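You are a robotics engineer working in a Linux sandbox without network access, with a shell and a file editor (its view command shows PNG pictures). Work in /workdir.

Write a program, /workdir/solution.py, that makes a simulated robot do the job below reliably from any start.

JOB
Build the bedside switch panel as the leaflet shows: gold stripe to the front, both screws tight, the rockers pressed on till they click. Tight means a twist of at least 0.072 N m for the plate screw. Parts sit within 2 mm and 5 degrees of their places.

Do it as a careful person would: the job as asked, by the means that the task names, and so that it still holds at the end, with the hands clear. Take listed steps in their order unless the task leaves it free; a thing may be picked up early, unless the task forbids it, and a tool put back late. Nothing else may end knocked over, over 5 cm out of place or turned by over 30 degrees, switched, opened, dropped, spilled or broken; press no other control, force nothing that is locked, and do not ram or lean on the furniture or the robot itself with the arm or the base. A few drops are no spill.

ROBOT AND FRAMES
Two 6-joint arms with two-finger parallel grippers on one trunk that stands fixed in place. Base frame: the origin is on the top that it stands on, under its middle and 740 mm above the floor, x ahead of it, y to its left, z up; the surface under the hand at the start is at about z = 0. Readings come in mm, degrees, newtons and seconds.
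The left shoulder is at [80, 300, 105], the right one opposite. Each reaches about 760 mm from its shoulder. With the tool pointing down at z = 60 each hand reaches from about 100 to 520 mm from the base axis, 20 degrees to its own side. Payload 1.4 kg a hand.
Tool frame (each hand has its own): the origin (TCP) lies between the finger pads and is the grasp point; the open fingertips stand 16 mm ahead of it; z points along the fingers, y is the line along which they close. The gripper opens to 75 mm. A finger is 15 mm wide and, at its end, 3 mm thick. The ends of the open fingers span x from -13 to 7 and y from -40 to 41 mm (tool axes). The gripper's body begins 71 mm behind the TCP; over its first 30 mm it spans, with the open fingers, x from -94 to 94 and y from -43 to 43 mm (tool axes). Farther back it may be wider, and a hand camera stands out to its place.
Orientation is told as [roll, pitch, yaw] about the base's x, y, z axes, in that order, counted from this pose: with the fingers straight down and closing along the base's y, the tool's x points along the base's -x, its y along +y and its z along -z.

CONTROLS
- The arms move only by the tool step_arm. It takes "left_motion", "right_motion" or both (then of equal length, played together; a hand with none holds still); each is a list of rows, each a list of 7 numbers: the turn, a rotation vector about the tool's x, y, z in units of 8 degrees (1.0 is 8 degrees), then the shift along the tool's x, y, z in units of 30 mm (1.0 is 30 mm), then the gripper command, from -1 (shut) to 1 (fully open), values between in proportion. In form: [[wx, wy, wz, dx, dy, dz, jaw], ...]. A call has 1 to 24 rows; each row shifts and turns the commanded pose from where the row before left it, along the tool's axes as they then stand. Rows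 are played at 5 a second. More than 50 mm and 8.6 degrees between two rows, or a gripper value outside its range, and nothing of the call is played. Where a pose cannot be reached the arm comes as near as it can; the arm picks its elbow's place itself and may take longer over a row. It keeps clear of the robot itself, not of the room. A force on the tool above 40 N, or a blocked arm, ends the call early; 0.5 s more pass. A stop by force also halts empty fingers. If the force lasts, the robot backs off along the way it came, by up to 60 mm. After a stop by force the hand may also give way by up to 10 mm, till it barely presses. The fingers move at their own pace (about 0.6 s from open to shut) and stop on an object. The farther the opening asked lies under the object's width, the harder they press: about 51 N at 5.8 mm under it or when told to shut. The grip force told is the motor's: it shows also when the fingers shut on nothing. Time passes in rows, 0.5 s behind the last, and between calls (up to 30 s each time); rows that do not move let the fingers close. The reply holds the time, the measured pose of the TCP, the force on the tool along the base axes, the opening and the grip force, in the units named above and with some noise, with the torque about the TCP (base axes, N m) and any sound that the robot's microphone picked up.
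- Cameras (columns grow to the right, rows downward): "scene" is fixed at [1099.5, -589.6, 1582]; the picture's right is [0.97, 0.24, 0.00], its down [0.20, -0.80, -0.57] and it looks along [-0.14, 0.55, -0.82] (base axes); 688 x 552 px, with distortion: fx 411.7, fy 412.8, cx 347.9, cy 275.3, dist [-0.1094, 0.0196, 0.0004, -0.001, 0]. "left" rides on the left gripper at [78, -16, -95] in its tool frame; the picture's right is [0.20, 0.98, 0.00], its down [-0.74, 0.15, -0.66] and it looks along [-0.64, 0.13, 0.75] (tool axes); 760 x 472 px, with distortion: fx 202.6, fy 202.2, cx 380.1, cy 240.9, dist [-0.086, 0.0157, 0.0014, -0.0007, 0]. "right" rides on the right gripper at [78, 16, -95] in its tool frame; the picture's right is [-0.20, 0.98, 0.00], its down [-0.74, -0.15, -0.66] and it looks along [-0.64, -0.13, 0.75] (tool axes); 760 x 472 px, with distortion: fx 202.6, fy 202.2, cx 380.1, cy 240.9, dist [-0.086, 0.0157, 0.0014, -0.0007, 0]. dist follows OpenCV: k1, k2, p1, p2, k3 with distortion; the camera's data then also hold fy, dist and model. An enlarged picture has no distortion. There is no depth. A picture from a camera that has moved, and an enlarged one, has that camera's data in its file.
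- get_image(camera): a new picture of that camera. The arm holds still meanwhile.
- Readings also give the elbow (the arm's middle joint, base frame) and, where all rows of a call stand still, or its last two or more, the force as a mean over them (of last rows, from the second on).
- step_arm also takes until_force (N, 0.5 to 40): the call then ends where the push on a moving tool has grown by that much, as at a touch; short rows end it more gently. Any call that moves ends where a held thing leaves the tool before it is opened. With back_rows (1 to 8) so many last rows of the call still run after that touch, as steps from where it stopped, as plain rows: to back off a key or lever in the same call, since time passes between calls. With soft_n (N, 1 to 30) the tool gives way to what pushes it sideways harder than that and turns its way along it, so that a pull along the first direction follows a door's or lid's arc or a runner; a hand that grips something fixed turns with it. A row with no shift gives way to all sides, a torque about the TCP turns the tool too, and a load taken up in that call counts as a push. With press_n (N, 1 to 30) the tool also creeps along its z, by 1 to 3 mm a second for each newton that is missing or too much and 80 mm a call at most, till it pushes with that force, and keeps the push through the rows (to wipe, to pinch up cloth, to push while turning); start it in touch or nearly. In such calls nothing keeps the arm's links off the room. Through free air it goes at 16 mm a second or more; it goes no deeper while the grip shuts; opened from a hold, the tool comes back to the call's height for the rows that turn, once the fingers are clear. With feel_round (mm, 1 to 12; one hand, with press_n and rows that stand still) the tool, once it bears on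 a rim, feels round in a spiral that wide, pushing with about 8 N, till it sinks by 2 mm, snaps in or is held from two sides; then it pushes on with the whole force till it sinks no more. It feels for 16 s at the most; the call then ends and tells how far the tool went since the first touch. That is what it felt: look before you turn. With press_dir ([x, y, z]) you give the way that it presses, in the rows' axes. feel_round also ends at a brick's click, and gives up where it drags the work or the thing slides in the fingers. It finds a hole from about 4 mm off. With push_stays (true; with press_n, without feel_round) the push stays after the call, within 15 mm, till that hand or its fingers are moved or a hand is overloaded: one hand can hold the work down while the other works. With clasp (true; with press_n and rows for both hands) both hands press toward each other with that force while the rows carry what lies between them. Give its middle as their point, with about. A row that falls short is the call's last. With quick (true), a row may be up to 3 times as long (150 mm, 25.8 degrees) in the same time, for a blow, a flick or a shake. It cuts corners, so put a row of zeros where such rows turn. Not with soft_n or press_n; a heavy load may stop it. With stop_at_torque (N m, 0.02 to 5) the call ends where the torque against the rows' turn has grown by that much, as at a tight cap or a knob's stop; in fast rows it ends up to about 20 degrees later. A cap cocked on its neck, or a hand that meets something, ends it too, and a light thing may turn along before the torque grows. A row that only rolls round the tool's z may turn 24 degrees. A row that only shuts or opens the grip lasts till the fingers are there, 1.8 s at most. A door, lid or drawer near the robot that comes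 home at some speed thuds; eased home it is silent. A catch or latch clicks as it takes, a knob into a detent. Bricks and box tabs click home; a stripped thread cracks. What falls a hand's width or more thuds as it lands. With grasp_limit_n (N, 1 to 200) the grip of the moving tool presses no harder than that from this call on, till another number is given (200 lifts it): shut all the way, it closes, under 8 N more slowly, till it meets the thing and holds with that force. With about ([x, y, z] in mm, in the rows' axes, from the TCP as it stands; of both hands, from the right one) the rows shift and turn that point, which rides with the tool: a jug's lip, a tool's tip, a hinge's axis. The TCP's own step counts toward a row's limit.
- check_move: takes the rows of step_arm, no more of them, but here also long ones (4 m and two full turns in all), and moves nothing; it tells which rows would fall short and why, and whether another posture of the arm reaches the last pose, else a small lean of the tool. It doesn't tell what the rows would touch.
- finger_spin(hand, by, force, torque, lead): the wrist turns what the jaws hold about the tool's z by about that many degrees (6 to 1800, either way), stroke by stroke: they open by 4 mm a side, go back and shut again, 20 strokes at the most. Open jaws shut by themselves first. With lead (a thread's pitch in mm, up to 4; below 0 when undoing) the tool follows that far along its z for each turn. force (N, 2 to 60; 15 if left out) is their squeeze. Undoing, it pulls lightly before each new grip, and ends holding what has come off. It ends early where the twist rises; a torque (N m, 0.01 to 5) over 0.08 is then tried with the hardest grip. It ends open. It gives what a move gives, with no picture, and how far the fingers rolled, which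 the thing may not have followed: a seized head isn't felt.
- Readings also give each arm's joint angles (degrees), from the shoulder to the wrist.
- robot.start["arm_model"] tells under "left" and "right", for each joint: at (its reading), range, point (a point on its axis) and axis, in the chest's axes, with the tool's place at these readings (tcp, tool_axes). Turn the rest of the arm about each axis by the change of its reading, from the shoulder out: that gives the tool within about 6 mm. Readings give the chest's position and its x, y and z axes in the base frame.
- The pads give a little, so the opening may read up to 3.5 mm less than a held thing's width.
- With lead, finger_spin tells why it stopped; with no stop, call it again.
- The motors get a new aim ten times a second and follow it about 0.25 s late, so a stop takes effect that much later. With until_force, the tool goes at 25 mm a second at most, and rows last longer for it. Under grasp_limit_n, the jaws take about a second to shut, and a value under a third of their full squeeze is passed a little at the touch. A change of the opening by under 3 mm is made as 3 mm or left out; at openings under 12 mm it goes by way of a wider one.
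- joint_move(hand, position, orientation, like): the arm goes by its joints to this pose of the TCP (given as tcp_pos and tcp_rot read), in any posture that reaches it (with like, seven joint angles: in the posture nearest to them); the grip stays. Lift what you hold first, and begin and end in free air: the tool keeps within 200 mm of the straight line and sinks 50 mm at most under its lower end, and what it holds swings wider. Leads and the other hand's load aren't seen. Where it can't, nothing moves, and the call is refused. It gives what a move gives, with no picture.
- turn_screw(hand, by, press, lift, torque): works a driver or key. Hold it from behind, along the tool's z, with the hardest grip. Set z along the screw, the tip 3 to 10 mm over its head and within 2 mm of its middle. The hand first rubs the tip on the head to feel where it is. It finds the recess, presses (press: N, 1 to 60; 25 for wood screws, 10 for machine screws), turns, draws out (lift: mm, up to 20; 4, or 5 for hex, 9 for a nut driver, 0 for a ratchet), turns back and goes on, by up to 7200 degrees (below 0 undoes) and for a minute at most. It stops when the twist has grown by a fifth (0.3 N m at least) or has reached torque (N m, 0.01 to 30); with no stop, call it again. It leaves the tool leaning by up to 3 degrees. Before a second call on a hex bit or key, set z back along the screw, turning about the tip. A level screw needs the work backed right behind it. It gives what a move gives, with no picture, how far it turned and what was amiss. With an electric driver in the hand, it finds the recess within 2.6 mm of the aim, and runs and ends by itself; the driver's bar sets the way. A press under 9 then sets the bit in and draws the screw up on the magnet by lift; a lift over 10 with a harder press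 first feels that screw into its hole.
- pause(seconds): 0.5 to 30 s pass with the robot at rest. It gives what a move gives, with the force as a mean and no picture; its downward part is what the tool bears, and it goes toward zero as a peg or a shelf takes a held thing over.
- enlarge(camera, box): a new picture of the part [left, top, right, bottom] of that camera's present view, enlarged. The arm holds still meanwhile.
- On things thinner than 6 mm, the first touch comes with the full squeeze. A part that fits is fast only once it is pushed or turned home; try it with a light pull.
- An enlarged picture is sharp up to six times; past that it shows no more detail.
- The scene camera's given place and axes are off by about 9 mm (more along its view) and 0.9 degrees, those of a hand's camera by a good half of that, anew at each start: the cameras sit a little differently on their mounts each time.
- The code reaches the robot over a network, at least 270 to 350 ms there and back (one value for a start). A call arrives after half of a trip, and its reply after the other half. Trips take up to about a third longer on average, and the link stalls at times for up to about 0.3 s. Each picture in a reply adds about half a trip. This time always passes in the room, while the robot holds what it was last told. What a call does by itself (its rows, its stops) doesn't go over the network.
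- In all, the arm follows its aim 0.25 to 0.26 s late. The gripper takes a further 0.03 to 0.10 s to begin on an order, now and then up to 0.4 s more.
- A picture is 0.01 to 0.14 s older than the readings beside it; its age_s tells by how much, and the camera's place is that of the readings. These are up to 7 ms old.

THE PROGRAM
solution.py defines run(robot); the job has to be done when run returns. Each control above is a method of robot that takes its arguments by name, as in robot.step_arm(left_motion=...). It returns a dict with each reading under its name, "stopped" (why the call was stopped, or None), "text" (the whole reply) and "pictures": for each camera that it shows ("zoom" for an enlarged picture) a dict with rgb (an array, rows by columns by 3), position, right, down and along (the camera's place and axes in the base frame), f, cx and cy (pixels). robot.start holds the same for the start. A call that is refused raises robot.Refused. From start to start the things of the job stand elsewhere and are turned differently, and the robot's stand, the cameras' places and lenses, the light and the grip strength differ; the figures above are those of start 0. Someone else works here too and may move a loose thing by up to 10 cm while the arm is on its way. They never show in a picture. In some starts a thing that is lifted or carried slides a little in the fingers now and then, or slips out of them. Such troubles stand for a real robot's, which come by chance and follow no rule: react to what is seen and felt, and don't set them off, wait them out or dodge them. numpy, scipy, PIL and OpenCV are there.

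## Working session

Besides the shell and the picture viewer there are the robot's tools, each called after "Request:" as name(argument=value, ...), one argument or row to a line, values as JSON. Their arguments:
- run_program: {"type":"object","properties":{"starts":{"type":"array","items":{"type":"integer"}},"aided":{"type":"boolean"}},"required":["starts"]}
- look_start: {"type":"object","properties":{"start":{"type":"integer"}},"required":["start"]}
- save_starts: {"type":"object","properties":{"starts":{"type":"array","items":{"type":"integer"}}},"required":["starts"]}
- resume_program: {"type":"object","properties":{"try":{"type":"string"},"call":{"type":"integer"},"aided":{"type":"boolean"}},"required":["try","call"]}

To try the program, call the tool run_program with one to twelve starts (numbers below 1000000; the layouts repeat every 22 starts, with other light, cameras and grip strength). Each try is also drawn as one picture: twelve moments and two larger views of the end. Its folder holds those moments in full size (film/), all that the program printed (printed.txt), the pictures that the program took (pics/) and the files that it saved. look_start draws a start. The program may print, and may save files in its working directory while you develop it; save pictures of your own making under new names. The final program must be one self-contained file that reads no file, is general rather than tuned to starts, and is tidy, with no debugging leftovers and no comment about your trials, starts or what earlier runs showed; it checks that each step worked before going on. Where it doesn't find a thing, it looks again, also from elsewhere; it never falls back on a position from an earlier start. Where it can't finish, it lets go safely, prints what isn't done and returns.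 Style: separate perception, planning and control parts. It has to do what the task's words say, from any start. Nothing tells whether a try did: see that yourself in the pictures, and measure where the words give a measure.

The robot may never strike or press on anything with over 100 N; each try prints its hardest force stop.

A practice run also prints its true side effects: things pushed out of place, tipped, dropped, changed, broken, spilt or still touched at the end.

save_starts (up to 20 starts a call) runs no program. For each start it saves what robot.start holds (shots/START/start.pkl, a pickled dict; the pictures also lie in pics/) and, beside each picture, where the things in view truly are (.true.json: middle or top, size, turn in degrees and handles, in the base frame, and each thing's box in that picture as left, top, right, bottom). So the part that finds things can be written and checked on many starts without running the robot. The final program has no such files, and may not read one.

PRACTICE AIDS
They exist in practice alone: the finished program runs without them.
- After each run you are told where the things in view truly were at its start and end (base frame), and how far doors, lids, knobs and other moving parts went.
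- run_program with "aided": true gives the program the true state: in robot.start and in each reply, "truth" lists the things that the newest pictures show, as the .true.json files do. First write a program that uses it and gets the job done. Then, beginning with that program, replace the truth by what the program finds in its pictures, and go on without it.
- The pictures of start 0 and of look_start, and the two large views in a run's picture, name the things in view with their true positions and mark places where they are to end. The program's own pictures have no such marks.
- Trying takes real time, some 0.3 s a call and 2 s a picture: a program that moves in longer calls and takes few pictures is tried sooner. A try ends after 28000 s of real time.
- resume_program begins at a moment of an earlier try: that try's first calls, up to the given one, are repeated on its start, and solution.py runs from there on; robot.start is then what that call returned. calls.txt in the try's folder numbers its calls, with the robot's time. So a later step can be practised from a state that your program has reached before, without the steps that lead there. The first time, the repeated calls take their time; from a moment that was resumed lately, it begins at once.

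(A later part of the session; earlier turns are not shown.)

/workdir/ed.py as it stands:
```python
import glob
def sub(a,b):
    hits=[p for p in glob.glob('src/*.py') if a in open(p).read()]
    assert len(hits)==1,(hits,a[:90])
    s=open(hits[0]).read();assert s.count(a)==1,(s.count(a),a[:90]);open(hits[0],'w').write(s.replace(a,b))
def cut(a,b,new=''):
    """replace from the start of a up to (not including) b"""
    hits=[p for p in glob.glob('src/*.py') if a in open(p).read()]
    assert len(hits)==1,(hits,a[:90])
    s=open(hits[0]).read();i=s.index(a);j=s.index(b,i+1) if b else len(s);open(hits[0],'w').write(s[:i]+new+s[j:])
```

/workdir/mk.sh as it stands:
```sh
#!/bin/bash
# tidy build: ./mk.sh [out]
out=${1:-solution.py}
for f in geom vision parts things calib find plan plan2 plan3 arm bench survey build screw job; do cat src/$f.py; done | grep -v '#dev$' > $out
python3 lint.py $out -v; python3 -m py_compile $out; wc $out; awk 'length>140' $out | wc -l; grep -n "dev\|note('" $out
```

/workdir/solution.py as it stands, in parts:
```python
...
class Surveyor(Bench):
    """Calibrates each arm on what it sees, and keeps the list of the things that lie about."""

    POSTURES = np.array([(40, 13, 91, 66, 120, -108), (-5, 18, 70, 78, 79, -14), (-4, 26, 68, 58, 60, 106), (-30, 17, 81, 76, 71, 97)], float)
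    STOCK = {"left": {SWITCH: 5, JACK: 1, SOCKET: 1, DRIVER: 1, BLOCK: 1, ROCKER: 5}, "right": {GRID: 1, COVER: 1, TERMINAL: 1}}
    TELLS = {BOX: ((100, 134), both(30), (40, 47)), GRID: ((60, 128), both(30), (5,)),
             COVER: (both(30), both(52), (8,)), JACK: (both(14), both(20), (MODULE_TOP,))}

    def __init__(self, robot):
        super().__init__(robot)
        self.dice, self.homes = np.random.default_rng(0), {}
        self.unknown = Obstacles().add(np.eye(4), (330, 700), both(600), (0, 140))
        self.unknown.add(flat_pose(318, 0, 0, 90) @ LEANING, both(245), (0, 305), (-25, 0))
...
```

```bash
cd /workdir && ./py - <<'E'
from ed import *
sub("    POSTURES = np.array([(40, 13, 91, 66, 120, -108), (-5, 18, 70, 78, 79, -14), (-4, 26, 68, 58, 60, 106), (-30, 17, 81, 76, 71, 97)], float)",
    "    POSTURES = np.array([(40, 13, 91, 66, 120, -108), (-5, 18, 70, 78, 79, -14),\n                         (-4, 26, 68, 58, 60, 106), (-30, 17, 81, 76, 71, 97)], float)")
E
./mk.sh | tail -4; cp -r src data/src_039; cp solution.py data/solution_039_tidy.py; ./py -c "import solution; print(solution.run)"; df -h /workdir | tail -1
```

```text
unused local attempt put_leaflet_back
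used once: []
  2774  17818 141780 solution.py
0
<function run at 0x7f335213b880>
/dev/vda        252G   13G   69G  16% /
```

Request:
run_program(
  starts=[134,136,138,139,141,146,147,148,151,132,133,135],
)

```text
start 134: the program ran to its end; ended at 1269 s after 583 calls; force stops 0; side effects: none; picture: runs/039_start134/film.png
truly, at the start (base frame, mm): wall box middle [475.0, 24.0, 24.0], turned 21.0 degrees; grid frame middle [512.0, -336.0, 17.0], turned 88.0 degrees; switch module middle [563.0, 211.0, 19.0], turned 90.0 degrees; switch module middle [563.0, 263.0, 19.0], turned 90.0 degrees; cover plate middle [400.0, -332.0, 18.0], turned 88.0 degrees; switch module middle [563.0, 315.0, 19.0], turned 90.0 degrees; switch module middle [563.0, 367.0, 19.0], turned 90.0 degrees; switch module middle [563.0, 419.0, 19.0], turned 90.0 degrees; terminal block middle [577.0, -338.0, 14.0], turned 88.0 degrees; telephone jack module middle [400.0, 207.0, 17.0], turned 90.0 degrees; socket module middle [400.0, 270.0, 17.0], turned 90.0 degrees; switch rocker middle [487.0, 211.0, 10.0], turned 90.0 degrees; switch rocker middle [487.0, 419.0, 10.0], turned 90.0 degrees; switch rocker middle [487.0, 263.0, 10.0], turned 90.0 degrees; switch rocker middle [487.0, 315.0, 10.0], turned 90.0 degrees; switch rocker middle [487.0, 367.0, 10.0], turned 90.0 degrees
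truly, at the end (base frame, mm): wall box middle [467.0, 109.0, 24.0], turned -2.0 degrees; grid frame middle [466.0, 110.0, 43.0], turned -2.0 degrees; switch module middle [378.0, 112.0, 44.0], turned -2.0 degrees; switch module middle [403.0, 111.0, 44.0], turned -2.0 degrees; cover plate middle [399.0, -334.0, 18.0], turned 88.0 degrees; switch module middle [428.0, 111.0, 44.0], turned 178.0 degrees; switch module middle [453.0, 110.0, 44.0], turned 178.0 degrees; switch module middle [478.0, 109.0, 44.0], turned 178.0 degrees; telephone jack module middle [504.0, 109.0, 42.0], turned -2.0 degrees; socket module middle [248.0, 331.0, 13.0], turned 4.0 degrees; switch rocker middle [487.0, 211.0, 10.0], turned 90.0 degrees; switch rocker middle [487.0, 419.0, 10.0], turned 90.0 degrees; switch rocker middle [487.0, 263.0, 10.0], turned 90.0 degrees; switch rocker middle [487.0, 315.0, 10.0], turned 90.0 degrees; switch rocker middle [487.0, 367.0, 10.0], turned 90.0 degrees; cross screwdriver middle [374.0, 420.0, 72.0], turned 90.0 degrees
socket module: the left arm falls short
socket module: the left arm falls short
socket module: the left arm falls short
socket module: the left arm falls short
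socket module: the left arm falls short
socket module: the left arm falls short
Stopped: the socket module could not be fitted.
Not done: socket module, cover plate, screw 2, screw 1, switch rocker 5, switch rocker 4, switch rocker 3, switch rocker 2, switch rocker 1.

start 136: the program ran to its end; ended at 2573 s after 1150 calls; force stops 0; side effects: none; picture: runs/039_start136/film.png
truly, at the start (base frame, mm): wall box middle [520.0, -21.0, 24.0], turned 46.0 degrees; grid frame middle [508.0, -320.0, 17.0], turned 94.0 degrees; switch module middle [563.0, 211.0, 19.0], turned 90.0 degrees; switch module middle [563.0, 263.0, 19.0], turned 90.0 degrees; cover plate middle [397.0, -327.0, 18.0], turned 94.0 degrees; switch module middle [563.0, 315.0, 19.0], turned 90.0 degrees; switch module middle [563.0, 367.0, 19.0], turned 90.0 degrees; switch module middle [564.0, 485.0, 15.0], turned -142.0 degrees; terminal block middle [573.0, -316.0, 14.0], turned 94.0 degrees; telephone jack module middle [400.0, 207.0, 17.0], turned 90.0 degrees; socket module middle [400.0, 270.0, 17.0], turned 90.0 degrees; switch rocker middle [487.0, 211.0, 10.0], turned 90.0 degrees; switch rocker middle [487.0, 419.0, 10.0], turned 90.0 degrees; switch rocker middle [487.0, 263.0, 10.0], turned 90.0 degrees; switch rocker middle [487.0, 315.0, 10.0], turned 90.0 degrees; switch rocker middle [487.0, 367.0, 10.0], turned 90.0 degrees
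truly, at the end (base frame, mm): wall box middle [492.0, 97.0, 24.0], turned 1.0 degrees; switch module middle [405.0, 96.0, 44.0], turned 1.0 degrees; switch module middle [430.0, 97.0, 44.0], turned -179.0 degrees; cover plate middle [493.0, 97.0, 51.0], turned 1.0 degrees; switch module middle [455.0, 97.0, 44.0], turned -180.0 degrees; switch module middle [480.0, 97.0, 44.0], turned -179.0 degrees; switch module middle [505.0, 97.0, 44.0], turned -180.0 degrees; telephone jack module middle [530.0, 98.0, 42.0], turned 1.0 degrees; socket module middle [567.0, 98.0, 42.0], turned 1.0 degrees; switch rocker middle [505.0, 97.0, 61.0], turned 1.0 degrees; switch rocker middle [405.0, 96.0, 61.0], turned -179.0 degrees; switch rocker middle [480.0, 97.0, 61.0], turned 1.0 degrees; switch rocker middle [455.0, 97.0, 61.0], turned 0.0 degrees; switch rocker middle [430.0, 97.0, 61.0], turned 0.0 degrees; plate screw middle [372.0, 95.0, 46.0], turned 143.0 degrees; plate screw middle [612.0, 99.0, 46.0], turned 4.0 degrees
Stopped: the left arm stopped in row 14 (left hand): the arm was blocked (forearm on something outside); the commanded pose is now the measured one.
The panel is built.

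start 138: the program ran to its end; ended at 2498 s after 1090 calls; force stops 0; side effects: none; picture: runs/039_start138/film.png
truly, at the start (base frame, mm): wall box middle [477.0, -7.0, 24.0], turned -161.0 degrees; grid frame middle [508.0, -304.0, 17.0], turned 89.0 degrees; switch module middle [563.0, 211.0, 19.0], turned 90.0 degrees; switch module middle [563.0, 263.0, 19.0], turned 90.0 degrees; cover plate middle [396.0, -303.0, 18.0], turned 89.0 degrees; switch module middle [563.0, 315.0, 19.0], turned 90.0 degrees; switch module middle [563.0, 367.0, 19.0], turned 90.0 degrees; switch module middle [532.0, 478.0, 15.0], turned 100.0 degrees; terminal block middle [573.0, -305.0, 14.0], turned 89.0 degrees; telephone jack module middle [400.0, 207.0, 17.0], turned 90.0 degrees; socket module middle [400.0, 270.0, 17.0], turned 90.0 degrees; switch rocker middle [487.0, 211.0, 10.0], turned 90.0 degrees; switch rocker middle [487.0, 419.0, 10.0], turned 90.0 degrees; switch rocker middle [487.0, 263.0, 10.0], turned 90.0 degrees; switch rocker middle [487.0, 315.0, 10.0], turned 90.0 degrees; switch rocker middle [487.0, 367.0, 10.0], turned 90.0 degrees
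truly, at the end (base frame, mm): wall box middle [464.0, 90.0, 24.0], turned -7.0 degrees; switch module middle [378.0, 99.0, 44.0], turned -7.0 degrees; switch module middle [403.0, 96.0, 44.0], turned 173.0 degrees; cover plate middle [466.0, 89.0, 51.0], turned -6.0 degrees; switch module middle [428.0, 93.0, 44.0], turned 173.0 degrees; switch module middle [453.0, 90.0, 44.0], turned 173.0 degrees; switch module middle [478.0, 88.0, 44.0], turned 173.0 degrees; telephone jack module middle [502.0, 85.0, 42.0], turned -7.0 degrees; socket module middle [539.0, 80.0, 42.0], turned -7.0 degrees; switch rocker middle [478.0, 88.0, 61.0], turned 174.0 degrees; switch rocker middle [378.0, 99.0, 61.0], turned 174.0 degrees; switch rocker middle [453.0, 90.0, 61.0], turned -6.0 degrees; switch rocker middle [428.0, 93.0, 61.0], turned -6.0 degrees; switch rocker middle [403.0, 96.0, 61.0], turned 174.0 degrees; plate screw middle [345.0, 104.0, 46.0], turned 156.0 degrees; plate screw middle [584.0, 76.0, 46.0], turned -21.0 degrees
The panel is built.

start 139: the program ran to its end; ended at 2661 s after 1182 calls; force stops 0; side effects: none; picture: runs/039_start139/film.png
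truly, at the start (base frame, mm): wall box middle [500.0, -11.0, 24.0], turned 16.0 degrees; grid frame middle [510.0, -354.0, 17.0], turned 87.0 degrees; switch module middle [563.0, 161.0, 19.0], turned 90.0 degrees; switch module middle [563.0, 213.0, 19.0], turned 90.0 degrees; cover plate middle [398.0, -347.0, 18.0], turned 87.0 degrees; switch module middle [563.0, 265.0, 19.0], turned 90.0 degrees; switch module middle [569.0, 379.0, 19.0], turned 86.0 degrees; terminal block middle [574.0, -358.0, 14.0], turned 87.0 degrees; telephone jack module middle [400.0, 157.0, 17.0], turned 90.0 degrees; socket module middle [400.0, 220.0, 17.0], turned 90.0 degrees; switch rocker middle [487.0, 161.0, 10.0], turned 90.0 degrees; switch rocker middle [487.0, 369.0, 10.0], turned 90.0 degrees; switch rocker middle [487.0, 213.0, 10.0], turned 90.0 degrees; switch rocker middle [487.0, 265.0, 10.0], turned 90.0 degrees; switch rocker middle [477.0, 316.0, 10.0], turned 48.0 degrees; plate screw middle [375.0, 322.0, 17.0], turned 90.0 degrees
truly, at the end (base frame, mm): wall box middle [476.0, 53.0, 24.0], turned 0.0 degrees; switch module middle [390.0, 53.0, 44.0], turned -1.0 degrees; switch module middle [414.0, 53.0, 44.0], turned 0.0 degrees; cover plate middle [476.0, 54.0, 51.0], turned 0.0 degrees; switch module middle [440.0, 53.0, 44.0], turned 0.0 degrees; switch module middle [465.0, 53.0, 44.0], turned 0.0 degrees; switch module middle [490.0, 54.0, 44.0], turned 0.0 degrees; telephone jack module middle [514.0, 53.0, 42.0], turned 0.0 degrees; socket module middle [552.0, 53.0, 42.0], turned 0.0 degrees; switch rocker middle [490.0, 54.0, 61.0], turned 0.0 degrees; switch rocker middle [390.0, 53.0, 61.0], turned 179.0 degrees; switch rocker middle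 [465.0, 53.0, 61.0], turned 180.0 degrees; switch rocker middle [440.0, 53.0, 61.0], turned 180.0 degrees; switch rocker middle [414.0, 53.0, 61.0], turned 0.0 degrees; plate screw middle [596.0, 53.0, 46.0], turned -109.0 degrees; plate screw middle [356.0, 53.0, 46.0], turned 131.0 degrees
The panel is built.

start 141: the program ran to its end; ended at 2472 s after 1067 calls; force stops 0; side effects: none; picture: runs/039_start141/film.png
truly, at the start (base frame, mm): wall box middle [472.0, 78.0, 24.0], turned -168.0 degrees; grid frame middle [521.0, -296.0, 17.0], turned 94.0 degrees; switch module middle [563.0, 211.0, 19.0], turned 90.0 degrees; switch module middle [583.0, 269.0, 19.0], turned -103.0 degrees; cover plate middle [409.0, -305.0, 18.0], turned 94.0 degrees; switch module middle [563.0, 315.0, 19.0], turned 90.0 degrees; switch module middle [563.0, 367.0, 19.0], turned 90.0 degrees; switch module middle [533.0, 487.0, 15.0], turned -66.0 degrees; terminal block middle [586.0, -291.0, 14.0], turned 94.0 degrees; telephone jack module middle [400.0, 207.0, 17.0], turned 90.0 degrees; socket module middle [400.0, 270.0, 17.0], turned 90.0 degrees; switch rocker middle [487.0, 211.0, 10.0], turned 90.0 degrees; switch rocker middle [487.0, 419.0, 10.0], turned 90.0 degrees; switch rocker middle [487.0, 263.0, 10.0], turned 90.0 degrees; switch rocker middle [487.0, 315.0, 10.0], turned 90.0 degrees; switch rocker middle [487.0, 367.0, 10.0], turned 90.0 degrees
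truly, at the end (base frame, mm): wall box middle [460.0, 94.0, 24.0], turned 1.0 degrees; switch module middle [373.0, 91.0, 44.0], turned 1.0 degrees; switch module middle [398.0, 92.0, 44.0], turned -179.0 degrees; cover plate middle [461.0, 93.0, 51.0], turned 1.0 degrees; switch module middle [423.0, 92.0, 44.0], turned -179.0 degrees; switch module middle [448.0, 93.0, 44.0], turned -179.0 degrees; switch module middle [473.0, 94.0, 44.0], turned 1.0 degrees; telephone jack module middle [498.0, 94.0, 42.0], turned 1.0 degrees; socket module middle [535.0, 95.0, 42.0], turned 1.0 degrees; switch rocker middle [473.0, 94.0, 61.0], turned -178.0 degrees; switch rocker middle [373.0, 91.0, 61.0], turned -179.0 degrees; switch rocker middle [448.0, 93.0, 61.0], turned -178.0 degrees; switch rocker middle [423.0, 92.0, 61.0], turned 1.0 degrees; switch rocker middle [398.0, 92.0, 61.0], turned 1.0 degrees; plate screw middle [340.0, 92.0, 46.0], turned 149.0 degrees; plate screw middle [580.0, 97.0, 46.0], turned 61.0 degrees
The panel is built.

start 146: the program ran to its end; ended at 2397 s after 1018 calls; force stops 0; side effects: none; picture: runs/039_start146/film.png
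truly, at the start (base frame, mm): wall box middle [475.0, -9.0, 24.0], turned 162.0 degrees; grid frame middle [512.0, -326.0, 17.0], turned 83.0 degrees; switch module middle [563.0, 211.0, 19.0], turned 90.0 degrees; switch module middle [563.0, 263.0, 19.0], turned 90.0 degrees; cover plate middle [400.0, -313.0, 18.0], turned 83.0 degrees; switch module middle [536.0, 488.0, 15.0], turned 143.0 degrees; switch module middle [563.0, 367.0, 19.0], turned 90.0 degrees; switch module middle [563.0, 419.0, 19.0], turned 90.0 degrees; terminal block middle [576.0, -333.0, 14.0], turned 83.0 degrees; telephone jack module middle [400.0, 207.0, 17.0], turned 90.0 degrees; socket module middle [400.0, 270.0, 17.0], turned 90.0 degrees; switch rocker middle [487.0, 211.0, 10.0], turned 90.0 degrees; switch rocker middle [487.0, 419.0, 10.0], turned 90.0 degrees; switch rocker middle [487.0, 263.0, 10.0], turned 90.0 degrees; switch rocker middle [487.0, 315.0, 10.0], turned 90.0 degrees; switch rocker middle [487.0, 367.0, 10.0], turned 90.0 degrees
truly, at the end (base frame, mm): wall box middle [454.0, 98.0, 24.0], turned 1.0 degrees; switch module middle [367.0, 97.0, 44.0], turned 1.0 degrees; switch module middle [392.0, 97.0, 44.0], turned 1.0 degrees; cover plate middle [454.0, 98.0, 51.0], turned 1.0 degrees; switch module middle [467.0, 98.0, 44.0], turned -179.0 degrees; switch module middle [417.0, 98.0, 44.0], turned 0.0 degrees; switch module middle [442.0, 98.0, 44.0], turned 1.0 degrees; telephone jack module middle [492.0, 99.0, 42.0], turned 1.0 degrees; socket module middle [529.0, 99.0, 42.0], turned 1.0 degrees; switch rocker middle [467.0, 98.0, 61.0], turned -179.0 degrees; switch rocker middle [367.0, 97.0, 61.0], turned -178.0 degrees; switch rocker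 middle [442.0, 98.0, 61.0], turned -179.0 degrees; switch rocker middle [417.0, 98.0, 61.0], turned -179.0 degrees; switch rocker middle [392.0, 97.0, 61.0], turned -179.0 degrees; plate screw middle [334.0, 97.0, 46.0], turned -166.0 degrees; plate screw middle [574.0, 99.0, 46.0], turned 1.0 degrees
The panel is built.

start 147: the program ran to its end; ended at 2705 s after 1194 calls; force stops 0; side effects: none; picture: runs/039_start147/film.png
truly, at the start (base frame, mm): wall box middle [505.0, -3.0, 24.0], turned 22.0 degrees; grid frame middle [515.0, -306.0, 17.0], turned 83.0 degrees; switch module middle [563.0, 211.0, 19.0], turned 90.0 degrees; switch module middle [563.0, 263.0, 19.0], turned 90.0 degrees; cover plate middle [404.0, -292.0, 18.0], turned 83.0 degrees; switch module middle [583.0, 343.0, 19.0], turned -115.0 degrees; switch module middle [543.0, 484.0, 15.0], turned -176.0 degrees; switch module middle [609.0, 483.0, 15.0], turned 63.0 degrees; terminal block middle [580.0, -314.0, 14.0], turned 83.0 degrees; telephone jack module middle [400.0, 207.0, 17.0], turned 90.0 degrees; socket module middle [400.0, 270.0, 17.0], turned 90.0 degrees; switch rocker middle [487.0, 211.0, 10.0], turned 90.0 degrees; switch rocker middle [487.0, 419.0, 10.0], turned 90.0 degrees; switch rocker middle [487.0, 263.0, 10.0], turned 90.0 degrees; switch rocker middle [487.0, 315.0, 10.0], turned 90.0 degrees; switch rocker middle [487.0, 367.0, 10.0], turned 90.0 degrees
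truly, at the end (base frame, mm): wall box middle [469.0, 91.0, 24.0], turned -7.0 degrees; switch module middle [383.0, 100.0, 44.0], turned -7.0 degrees; switch module middle [407.0, 97.0, 44.0], turned 173.0 degrees; cover plate middle [469.0, 89.0, 51.0], turned -7.0 degrees; switch module middle [432.0, 94.0, 44.0], turned 173.0 degrees; switch module middle [482.0, 89.0, 44.0], turned 173.0 degrees; switch module middle [457.0, 91.0, 44.0], turned -7.0 degrees; telephone jack module middle [506.0, 86.0, 42.0], turned -7.0 degrees; socket module middle [543.0, 81.0, 42.0], turned -7.0 degrees; switch rocker middle [482.0, 89.0, 61.0], turned 174.0 degrees; switch rocker middle [383.0, 100.0, 61.0], turned 173.0 degrees; switch rocker middle [457.0, 91.0, 61.0], turned 173.0 degrees; switch rocker middle [432.0, 94.0, 61.0], turned 173.0 degrees; switch rocker middle [407.0, 97.0, 61.0], turned -7.0 degrees; plate screw middle [350.0, 105.0, 46.0], turned -172.0 degrees; plate screw middle [588.0, 77.0, 46.0], turned 33.0 degrees
switch module: the left arm falls short
The panel is built.

start 148: the program ran to its end; ended at 2733 s after 1218 calls; force stops 0; side effects: none; picture: runs/039_start148/film.png
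truly, at the start (base frame, mm): wall box middle [487.0, -14.0, 24.0], turned 32.0 degrees; grid frame middle [512.0, -328.0, 17.0], turned 96.0 degrees; switch module middle [563.0, 211.0, 19.0], turned 90.0 degrees; switch module middle [563.0, 263.0, 19.0], turned 90.0 degrees; cover plate middle [401.0, -340.0, 18.0], turned 96.0 degrees; switch module middle [563.0, 315.0, 19.0], turned 90.0 degrees; switch module middle [584.0, 409.0, 19.0], turned 169.0 degrees; switch module middle [462.0, 487.0, 15.0], turned 71.0 degrees; terminal block middle [577.0, -321.0, 14.0], turned 96.0 degrees; telephone jack module middle [400.0, 207.0, 17.0], turned 90.0 degrees; socket module middle [400.0, 270.0, 17.0], turned 90.0 degrees; switch rocker middle [487.0, 211.0, 10.0], turned 90.0 degrees; switch rocker middle [494.0, 433.0, 10.0], turned -92.0 degrees; switch rocker middle [487.0, 263.0, 10.0], turned 90.0 degrees; switch rocker middle [487.0, 315.0, 10.0], turned 90.0 degrees; switch rocker middle [487.0, 367.0, 10.0], turned 90.0 degrees
truly, at the end (base frame, mm): wall box middle [453.0, 94.0, 24.0], turned 6.0 degrees; switch module middle [366.0, 84.0, 44.0], turned 6.0 degrees; switch module middle [391.0, 87.0, 44.0], turned -174.0 degrees; cover plate middle [452.0, 94.0, 51.0], turned 6.0 degrees; switch module middle [416.0, 90.0, 44.0], turned -174.0 degrees; switch module middle [441.0, 92.0, 44.0], turned -174.0 degrees; switch module middle [466.0, 95.0, 44.0], turned 6.0 degrees; telephone jack module middle [490.0, 98.0, 42.0], turned 6.0 degrees; socket module middle [527.0, 101.0, 42.0], turned 6.0 degrees; switch rocker middle [466.0, 95.0, 61.0], turned 6.0 degrees; switch rocker middle [366.0, 84.0, 61.0], turned -174.0 degrees; switch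 rocker middle [441.0, 92.0, 61.0], turned 6.0 degrees; switch rocker middle [416.0, 90.0, 61.0], turned -174.0 degrees; switch rocker middle [391.0, 87.0, 61.0], turned 6.0 degrees; plate screw middle [333.0, 82.0, 46.0], turned 113.0 degrees; plate screw middle [572.0, 106.0, 46.0], turned 8.0 degrees
The panel is built.

start 151: the simulator could not run this start; take another

start 132: the program ran to its end; ended at 2663 s after 1144 calls; force stops 0; side effects: none; picture: runs/039_start132/film.png
truly, at the start (base frame, mm): wall box middle [473.0, -3.0, 24.0], turned -49.0 degrees; grid frame middle [519.0, -310.0, 17.0], turned 91.0 degrees; switch module middle [563.0, 211.0, 19.0], turned 90.0 degrees; switch module middle [563.0, 263.0, 19.0], turned 90.0 degrees; cover plate middle [407.0, -312.0, 18.0], turned 91.0 degrees; switch module middle [478.0, 486.0, 15.0], turned -157.0 degrees; switch module middle [563.0, 367.0, 19.0], turned 90.0 degrees; switch module middle [563.0, 419.0, 19.0], turned 90.0 degrees; terminal block middle [584.0, -309.0, 14.0], turned 91.0 degrees; telephone jack module middle [400.0, 207.0, 17.0], turned 90.0 degrees; socket module middle [400.0, 270.0, 17.0], turned 90.0 degrees; switch rocker middle [487.0, 211.0, 10.0], turned 90.0 degrees; switch rocker middle [487.0, 419.0, 10.0], turned 90.0 degrees; switch rocker middle [487.0, 263.0, 10.0], turned 90.0 degrees; switch rocker middle [487.0, 315.0, 10.0], turned 90.0 degrees; switch rocker middle [487.0, 367.0, 10.0], turned 90.0 degrees
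truly, at the end (base frame, mm): wall box middle [475.0, 103.0, 24.0], turned -1.0 degrees; grid frame middle [475.0, 102.0, 43.0], turned -1.0 degrees; switch module middle [388.0, 102.0, 44.0], turned -1.0 degrees; switch module middle [413.0, 102.0, 44.0], turned -1.0 degrees; cover plate middle [475.0, 102.0, 51.0], turned 0.0 degrees; switch module middle [488.0, 102.0, 44.0], turned 179.0 degrees; switch module middle [438.0, 102.0, 44.0], turned 179.0 degrees; switch module middle [463.0, 102.0, 44.0], turned 179.0 degrees; telephone jack module middle [513.0, 101.0, 42.0], turned -1.0 degrees; socket module middle [550.0, 101.0, 42.0], turned -1.0 degrees; switch rocker middle [488.0, 102.0, 61.0], turned 180.0 degrees; switch rocker middle [388.0, 102.0, 61.0], turned 0.0 degrees; switch rocker middle [463.0, 102.0, 61.0], turned 0.0 degrees; switch rocker middle [438.0, 102.0, 61.0], turned 0.0 degrees; switch rocker middle [413.0, 102.0, 61.0], turned 0.0 degrees; plate screw middle [355.0, 104.0, 46.0], turned -175.0 degrees
cover plate: the cover plate was not gripped
The panel is built.

start 133: the program ran to its end; ended at 3123 s after 1398 calls; force stops 0; side effects: none; picture: runs/039_start133/film.png
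truly, at the start (base frame, mm): wall box middle [504.0, 17.0, 24.0], turned 52.0 degrees; grid frame middle [515.0, -316.0, 17.0], turned 90.0 degrees; switch module middle [563.0, 211.0, 19.0], turned 90.0 degrees; switch module middle [563.0, 263.0, 19.0], turned 90.0 degrees; cover plate middle [403.0, -316.0, 18.0], turned 90.0 degrees; switch module middle [563.0, 315.0, 19.0], turned 90.0 degrees; switch module middle [581.0, 418.0, 19.0], turned -30.0 degrees; switch module middle [469.0, 481.0, 15.0], turned -89.0 degrees; terminal block middle [580.0, -316.0, 14.0], turned 90.0 degrees; telephone jack module middle [400.0, 207.0, 17.0], turned 90.0 degrees; socket module middle [400.0, 270.0, 17.0], turned 90.0 degrees; switch rocker middle [487.0, 211.0, 10.0], turned 90.0 degrees; switch rocker middle [487.0, 419.0, 10.0], turned 90.0 degrees; switch rocker middle [487.0, 263.0, 10.0], turned 90.0 degrees; switch rocker middle [471.0, 308.0, 10.0], turned 59.0 degrees; switch rocker middle [487.0, 367.0, 10.0], turned 90.0 degrees
truly, at the end (base frame, mm): wall box middle [469.0, 87.0, 24.0], turned -4.0 degrees; switch module middle [382.0, 92.0, 44.0], turned -4.0 degrees; switch module middle [407.0, 91.0, 44.0], turned 176.0 degrees; cover plate middle [468.0, 86.0, 51.0], turned -4.0 degrees; switch module middle [432.0, 89.0, 44.0], turned 176.0 degrees; switch module middle [457.0, 88.0, 44.0], turned -4.0 degrees; switch module middle [481.0, 86.0, 44.0], turned -4.0 degrees; telephone jack module middle [506.0, 84.0, 42.0], turned -4.0 degrees; socket module middle [543.0, 81.0, 42.0], turned -4.0 degrees; switch rocker middle [481.0, 86.0, 61.0], turned 176.0 degrees; switch rocker middle [487.0, 420.0, 10.0], turned 90.0 degrees; switch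 rocker middle [457.0, 88.0, 61.0], turned 177.0 degrees; switch rocker middle [432.0, 89.0, 61.0], turned -4.0 degrees; switch rocker middle [395.0, 49.0, 61.0], turned -7.0 degrees; plate screw middle [349.0, 95.0, 46.0], turned 166.0 degrees; plate screw middle [589.0, 79.0, 46.0], turned 36.0 degrees
terminal block: the terminal block is not where it was
switch rocker: the switch rocker was not gripped
switch rocker: the switch rocker is not where it was
switch rocker: the switch rocker is not where it was
switch rocker: the switch rocker is not where it was
switch rocker: the switch rocker is not where it was
switch rocker: the switch rocker is not where it was
Stopped: the switch rocker could not be fitted.
Not done: switch rocker 2, switch rocker 1.

start 135: the program ran to its end; ended at 2685 s after 1173 calls; force stops 0; side effects: none; picture: runs/039_start135/film.png
truly, at the start (base frame, mm): wall box middle [487.0, -8.0, 24.0], turned 146.0 degrees; grid frame middle [504.0, -301.0, 17.0], turned 92.0 degrees; switch module middle [563.0, 211.0, 19.0], turned 90.0 degrees; switch module middle [585.0, 489.0, 15.0], turned -64.0 degrees; cover plate middle [392.0, -304.0, 18.0], turned 92.0 degrees; switch module middle [563.0, 315.0, 19.0], turned 90.0 degrees; switch module middle [563.0, 367.0, 19.0], turned 90.0 degrees; switch module middle [563.0, 419.0, 19.0], turned 90.0 degrees; terminal block middle [569.0, -299.0, 14.0], turned 92.0 degrees; telephone jack module middle [400.0, 207.0, 17.0], turned 90.0 degrees; socket module middle [400.0, 270.0, 17.0], turned 90.0 degrees; switch rocker middle [467.0, 221.0, 10.0], turned 72.0 degrees; switch rocker middle [487.0, 419.0, 10.0], turned 90.0 degrees; switch rocker middle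 [487.0, 263.0, 10.0], turned 90.0 degrees; switch rocker middle [473.0, 306.0, 10.0], turned -84.0 degrees; switch rocker middle [487.0, 367.0, 10.0], turned 90.0 degrees
truly, at the end (base frame, mm): wall box middle [485.0, 99.0, 24.0], turned -7.0 degrees; switch module middle [399.0, 108.0, 44.0], turned -6.0 degrees; switch module middle [498.0, 97.0, 44.0], turned -7.0 degrees; cover plate middle [485.0, 99.0, 51.0], turned -6.0 degrees; switch module middle [424.0, 106.0, 44.0], turned 174.0 degrees; switch module middle [449.0, 103.0, 44.0], turned 174.0 degrees; switch module middle [474.0, 100.0, 44.0], turned 173.0 degrees; telephone jack module middle [523.0, 94.0, 42.0], turned -6.0 degrees; socket module middle [560.0, 90.0, 42.0], turned -6.0 degrees; switch rocker middle [498.0, 97.0, 61.0], turned 174.0 degrees; switch rocker middle [399.0, 108.0, 61.0], turned 174.0 degrees; switch rocker middle [474.0, 100.0, 61.0], turned -6.0 degrees; switch rocker middle [449.0, 103.0, 61.0], turned -6.0 degrees; switch rocker middle [424.0, 106.0, 61.0], turned 174.0 degrees; plate screw middle [366.0, 113.0, 46.0], turned -167.0 degrees; plate screw middle [604.0, 85.0, 46.0], turned 14.0 degrees
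The panel is built.
```

```bash
cd /workdir; ls runs/039_start132 runs/039_start132/film; tail -5 runs/039_start132/calls.txt | cut -c1-300; ls runs/039_start132/pics | tail -8
```

```text
runs/039_start132:
calls.txt
film
film.png
pics
printed.txt
solution.py

runs/039_start132/film:
00_0s.png
01_93s.png
02_171s.png
03_273s.png
04_442s.png
05_678s.png
06_936s.png
07_1218s.png
08_1502s.png
09_1848s.png
10_2276s.png
11_2663s.png
1140 2641.4 s get_image
1141 2653.9 s step_arm
1142 2656.0 s step_arm
1143 2657.0 s joint_move
1144 2662.7 s step_arm
913_zoom.json
913_zoom.png
935_zoom.json
935_zoom.png
958_zoom.json
958_zoom.png
992_zoom.json
992_zoom.png
```

View /workdir/runs/039_start132/film.png

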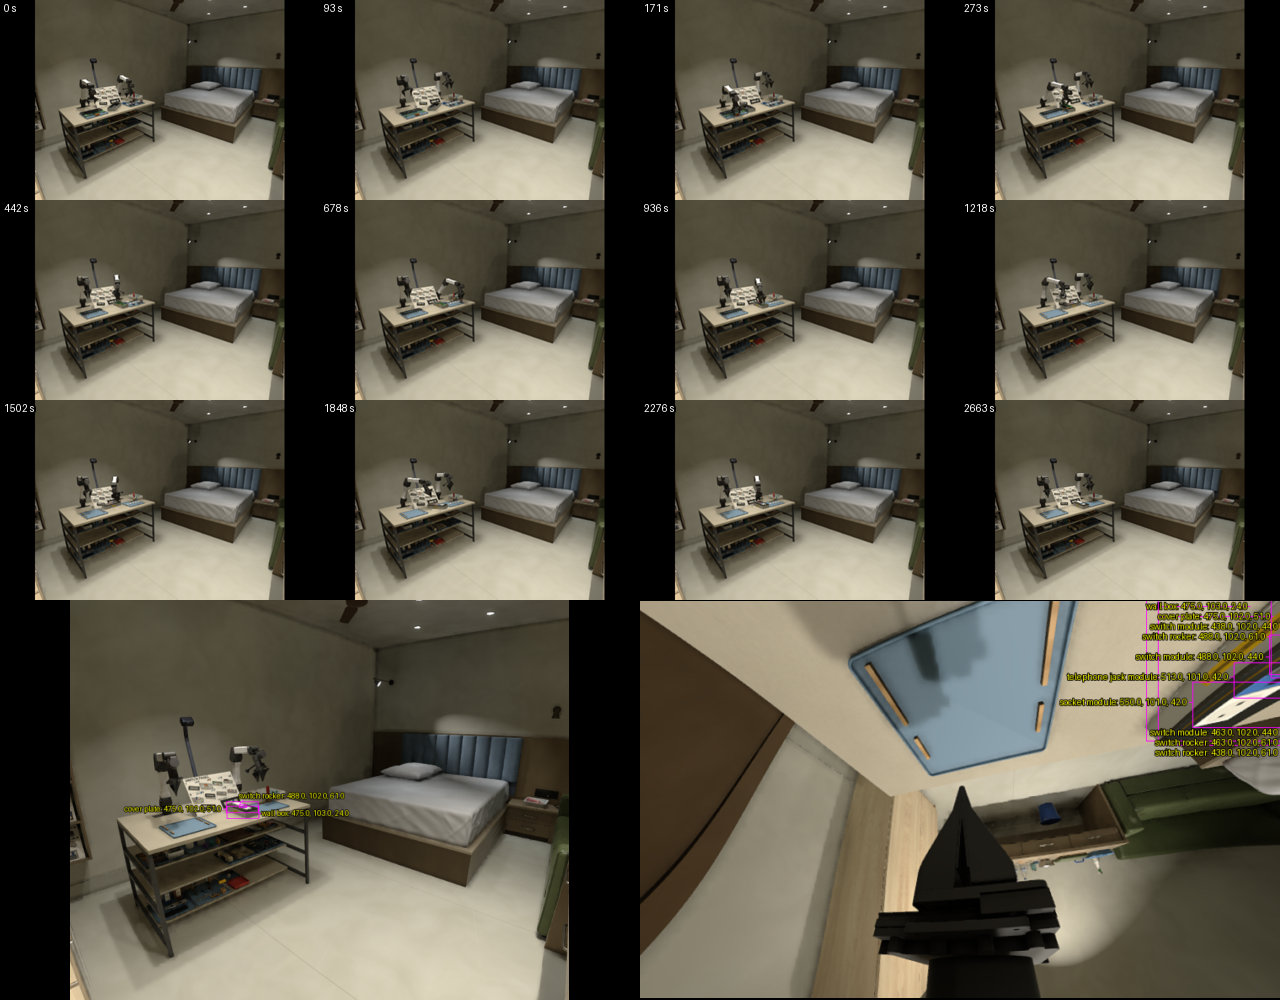

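```bash
cd /workdir && for s in 132 133 134 136; do echo $s $(ls runs/039_start$s/pics | grep png | sort -n | tr '\n' ' ' | sed 's/.png//g' | cut -c1-2000 | rev | cut -c1-420 | rev); done; cat montage.py | head -30
```

```text
132
133
134
136
import sys,cv2,numpy as np
def montage(ims,cols,w=None):
    if w: ims=[cv2.resize(i,(w,int(i.shape[0]*w/i.shape[1])),interpolation=cv2.INTER_AREA if w<i.shape[1] else cv2.INTER_CUBIC) for i in ims]
    H=max(i.shape[0] for i in ims);W=max(i.shape[1] for i in ims)
    rows=(len(ims)+cols-1)//cols
    out=np.zeros((rows*H,cols*W,3),np.uint8)
    for k,i in enumerate(ims):
        out[k//cols*H:k//cols*H+i.shape[0],k%cols*W:k%cols*W+i.shape[1]]=i
    return out
if __name__=='__main__':
    out,cols,w=sys.argv[1],int(sys.argv[2]),int(sys.argv[3])
    ims=[]
    for f in sys.argv[4:]:
        i=cv2.imread(f); cv2.putText(i,f[-34:],(5,18),0,0.55,(0,255,255),1); ims.append(i)
    cv2.imwrite(out,montage(ims,cols,w or None))bash: rev: command not found
bash: rev: command not found
bash: rev: command not found
bash: rev: command not found
bash: rev: command not found
bash: rev: command not found
bash: rev: command not found
bash: rev: command not found
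```

```bash
cd /workdir && for s in 132 133 134 136; do echo $s $(ls runs/039_start$s/pics | grep -c png) : $(ls runs/039_start$s/pics | grep png | sort -n | tail -22 | sed 's/.png//;s/_zoom/z/;s/_left/L/;s/_right/R/'); done
```

```text
132 182 : 1073z 1076z 1091z 1094z 1106z 1108z 1113z 1126z 1129z 1136z 1138z 1142z 1157z 1160z 1165z 1167z 1170z 1185z 1198L 1201L 1203L 1205L
133 222 : 1399L 1402L 1404L 1406L 1408z 1409z 1414L 1418L 1420L 1422L 1424L 1426z 1427z 1433L 1436L 1438L 1440L 1442L 1444z 1445z 1458z 1459z
134 116 : 531L 533L 545L 548L 550L 553L 555L 567L 570L 572L 574L 577L 589L 592L 594L 596L 598L 611L 614L 616L 618L 620L
136 158 : 1084z 1095z 1099z 1106z 1108z 1112z 1125z 1128z 1133z 1135z 1143z 1155z 1158z 1165z 1168z 1172z 1184z 1187z 1192z 1194z 1197z 1209z
```

```bash
cd /workdir && P=runs/039_start132/pics; ./py montage.py tmp/m1.png 2 640 $P/1198_left.png $P/1201_left.png $P/1203_left.png $P/1205_left.png; P=runs/039_start133/pics; ls $P | grep png | sort -n | sed 's/.png//;s/_zoom/z/;s/_left/L/;s/_right/R/' | tail -62 | tr '\n' ' '
```

```text
1107z 1109z 1112z 1127z 1130z 1137z 1139z 1143z 1163z 1183z 1193z 1211z 1233z 1236L 1238z 1260z 1263L 1265z 1267z 1280z 1293z 1311L 1314L 1316L 1318L 1320L 1322z 1334z 1335z 1341L 1344L 1346L 1348L 1350L 1361R 1374L 1387L 1389z 1390z 1396L 1399L 1402L 1404L 1406L 1408z 1409z 1414L 1418L 1420L 1422L 1424L 1426z 1427z 1433L 1436L 1438L 1440L 1442L 1444z 1445z 1458z 1459z 
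```

View /workdir/tmp/m1.png

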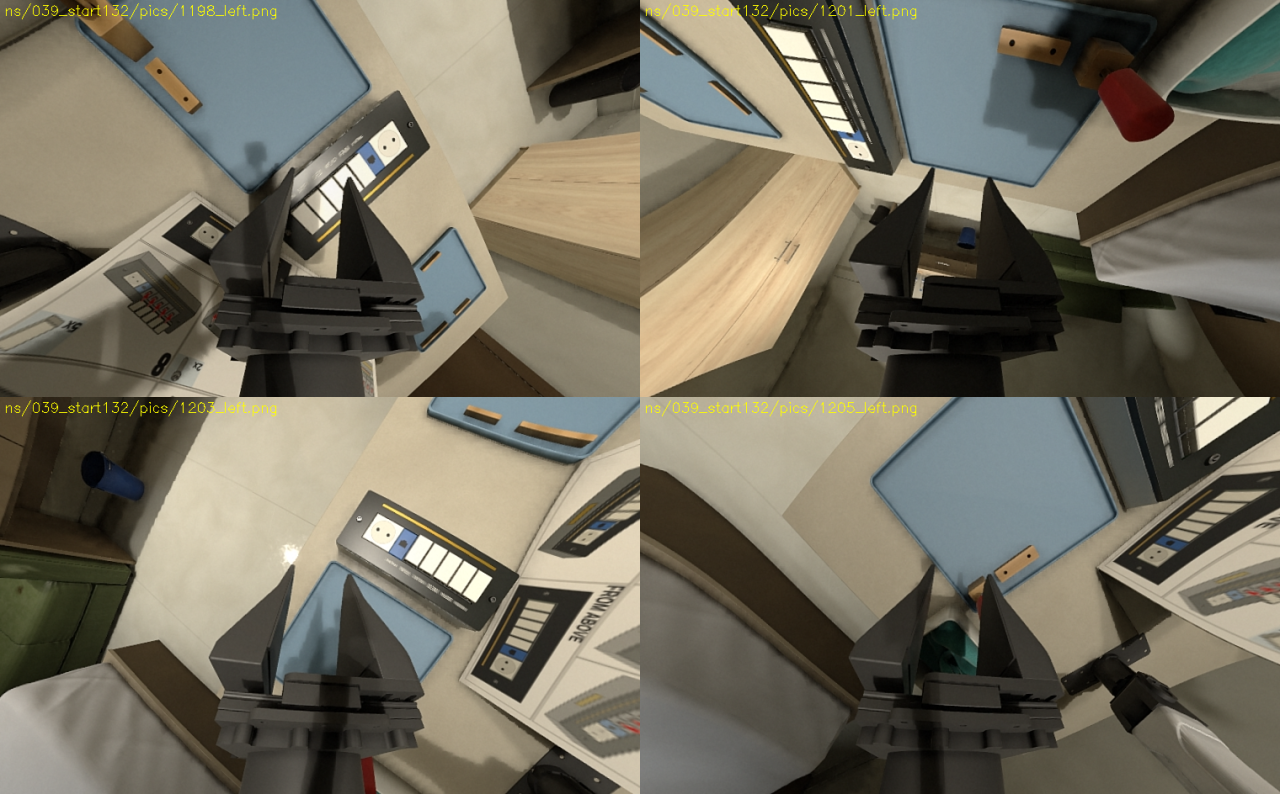

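```bash
cd /workdir && P=runs/039_start133/pics; ./py montage.py tmp/m1.png 4 380 $P/1211_zoom.png $P/1233_zoom.png $P/1236_left.png $P/1238_zoom.png $P/1260_zoom.png $P/1263_left.png $P/1265_zoom.png $P/1267_zoom.png $P/1280_zoom.png $P/1293_zoom.png $P/1316_left.png $P/1334_zoom.png; awk '$1>=1120 && $1<=1260' runs/039_start133/calls.txt | awk '{printf "%s:%s ", $1, substr($4,1,1)}'
```

```text
1120:s 1121:s 1122:s 1123:s 1124:s 1125:s 1126:s 1127:j 1128:s 1129:e 1130:s 1131:s 1132:s 1133:s 1134:s 1135:s 1136:s 1137:s 1138:s 1139:s 1140:s 1141:s 1142:s 1143:s 1144:s 1145:s 1146:s 1147:e 1148:s 1149:s 1150:s 1151:j 1152:s 1153:s 1154:s 1155:s 1156:s 1157:s 1158:s 1159:s 1160:s 1161:s 1162:s 1163:s 1164:s 1165:s 1166:s 1167:s 1168:s 1169:e 1170:j 1171:s 1172:g 1173:s 1174:e 1175:s 1176:s 1177:s 1178:s 1179:s 1180:s 1181:s 1182:s 1183:s 1184:s 1185:s 1186:s 1187:s 1188:s 1189:s 1190:s 1191:s 1192:s 1193:s 1194:s 1195:e 1196:j 1197:s 1198:g 1199:s 1200:e 1201:s 1202:e 1203:s 1204:s 1205:s 1206:s 1207:s 1208:j 1209:s 1210:s 1211:s 1212:s 1213:s 1214:s 1215:e 1216:s 1217:j 1218:s 1219:s 1220:s 1221:s 1222:s 1223:s 1224:s 1225:s 1226:s 1227:s 1228:e 1229:s 1230:j 1231:s 1232:s 1233:s 1234:s 1235:s 1236:s 1237:s 1238:s 1239:s 1240:s 1241:s 1242:s 1243:j 1244:s 1245:s 1246:g 1247:s 1248:s 1249:g 1250:s 1251:g 1252:s 1253:g 1254:s 1255:g 1256:s 1257:e 1258:s 1259:j 1260:s 
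```

View /workdir/tmp/m1.png

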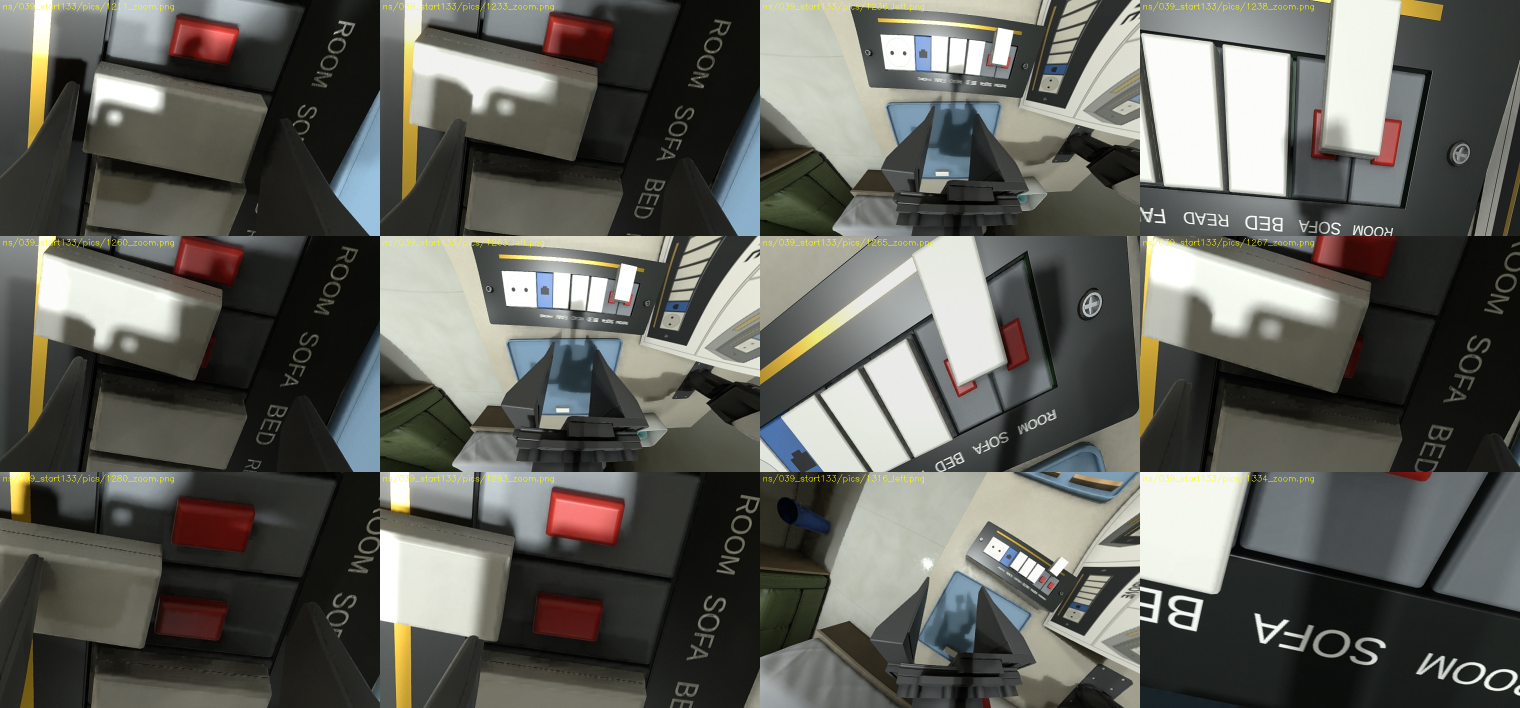

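```bash
cd /workdir && P=runs/039_start133/pics; ./py montage.py tmp/m1.png 4 380 $P/1109_zoom.png $P/1112_zoom.png $P/1127_zoom.png $P/1130_zoom.png $P/1137_zoom.png $P/1139_zoom.png $P/1143_zoom.png $P/1163_zoom.png $P/1183_zoom.png $P/1193_zoom.png $P/1211_zoom.png $P/1233_zoom.png;  awk '$1>=1040 && $1<=1150' runs/039_start133/calls.txt | awk '{printf "%s:%s%.1f ", $1, substr($4,1,1), $2-t; t=$2}'; cat $P/1193_zoom.json | head -c 700
```

```text
1040:j2412.7 1041:s1.7 1042:s1.8 1043:s2.2 1044:e0.4 1045:s4.1 1046:e0.3 1047:s2.0 1048:s1.6 1049:e0.4 1050:s2.0 1051:s1.5 1052:s2.0 1053:s2.1 1054:s2.2 1055:s4.5 1056:s1.6 1057:s1.7 1058:s1.6 1059:s1.6 1060:s1.6 1061:s1.7 1062:s1.2 1063:s1.7 1064:e0.3 1065:j2.5 1066:s4.9 1067:e0.3 1068:s2.2 1069:s1.8 1070:s1.6 1071:s1.6 1072:s1.4 1073:s2.3 1074:e0.3 1075:s5.2 1076:e0.4 1077:s2.1 1078:j1.0 1079:s1.6 1080:e0.4 1081:s2.0 1082:s1.5 1083:s2.1 1084:s4.2 1085:s1.7 1086:s1.2 1087:s1.6 1088:s1.8 1089:s1.6 1090:s1.6 1091:s1.7 1092:s1.6 1093:s1.6 1094:s1.6 1095:s1.7 1096:s1.3 1097:s2.4 1098:j1.0 1099:s1.4 1100:e0.3 1101:s2.3 1102:s1.4 1103:s2.0 1104:s4.5 1105:s1.8 1106:s1.2 1107:s1.7 1108:s1.7 1109:s1.6 1110:s1.6 1111:s1.6 1112:s1.7 1113:s1.6 1114:s1.6 1115:s1.6 1116:s2.4 1117:j1.1 1118:s1.6 1119:e0.3 1120:s2.3 1121:s1.6 1122:s2.1 1123:s4.3 1124:s1.6 1125:s1.2 1126:s2.3 1127:j1.0 1128:s1.7 1129:e0.3 1130:s2.2 1131:s1.4 1132:s2.1 1133:s4.2 1134:s1.7 1135:s1.2 1136:s1.7 1137:s1.7 1138:s1.6 1139:s1.7 1140:s1.7 1141:s1.6 1142:s1.6 1143:s1.7 1144:s1.6 1145:s2.3 1146:s1.6 1147:e0.3 1148:s2.7 1149:s1.7 1150:s1.4 {"position": [302.8, 75.8, 172.9], "right": [-0.0944, 0.995, 0.035], "down": [0.6885, 0.0398, 0.7241], "along": [0.7191, 0.0925, -0.6887], "f": 1234.4, "cx": 289.2, "cy": 367.0, "age_s": 0.09}
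```

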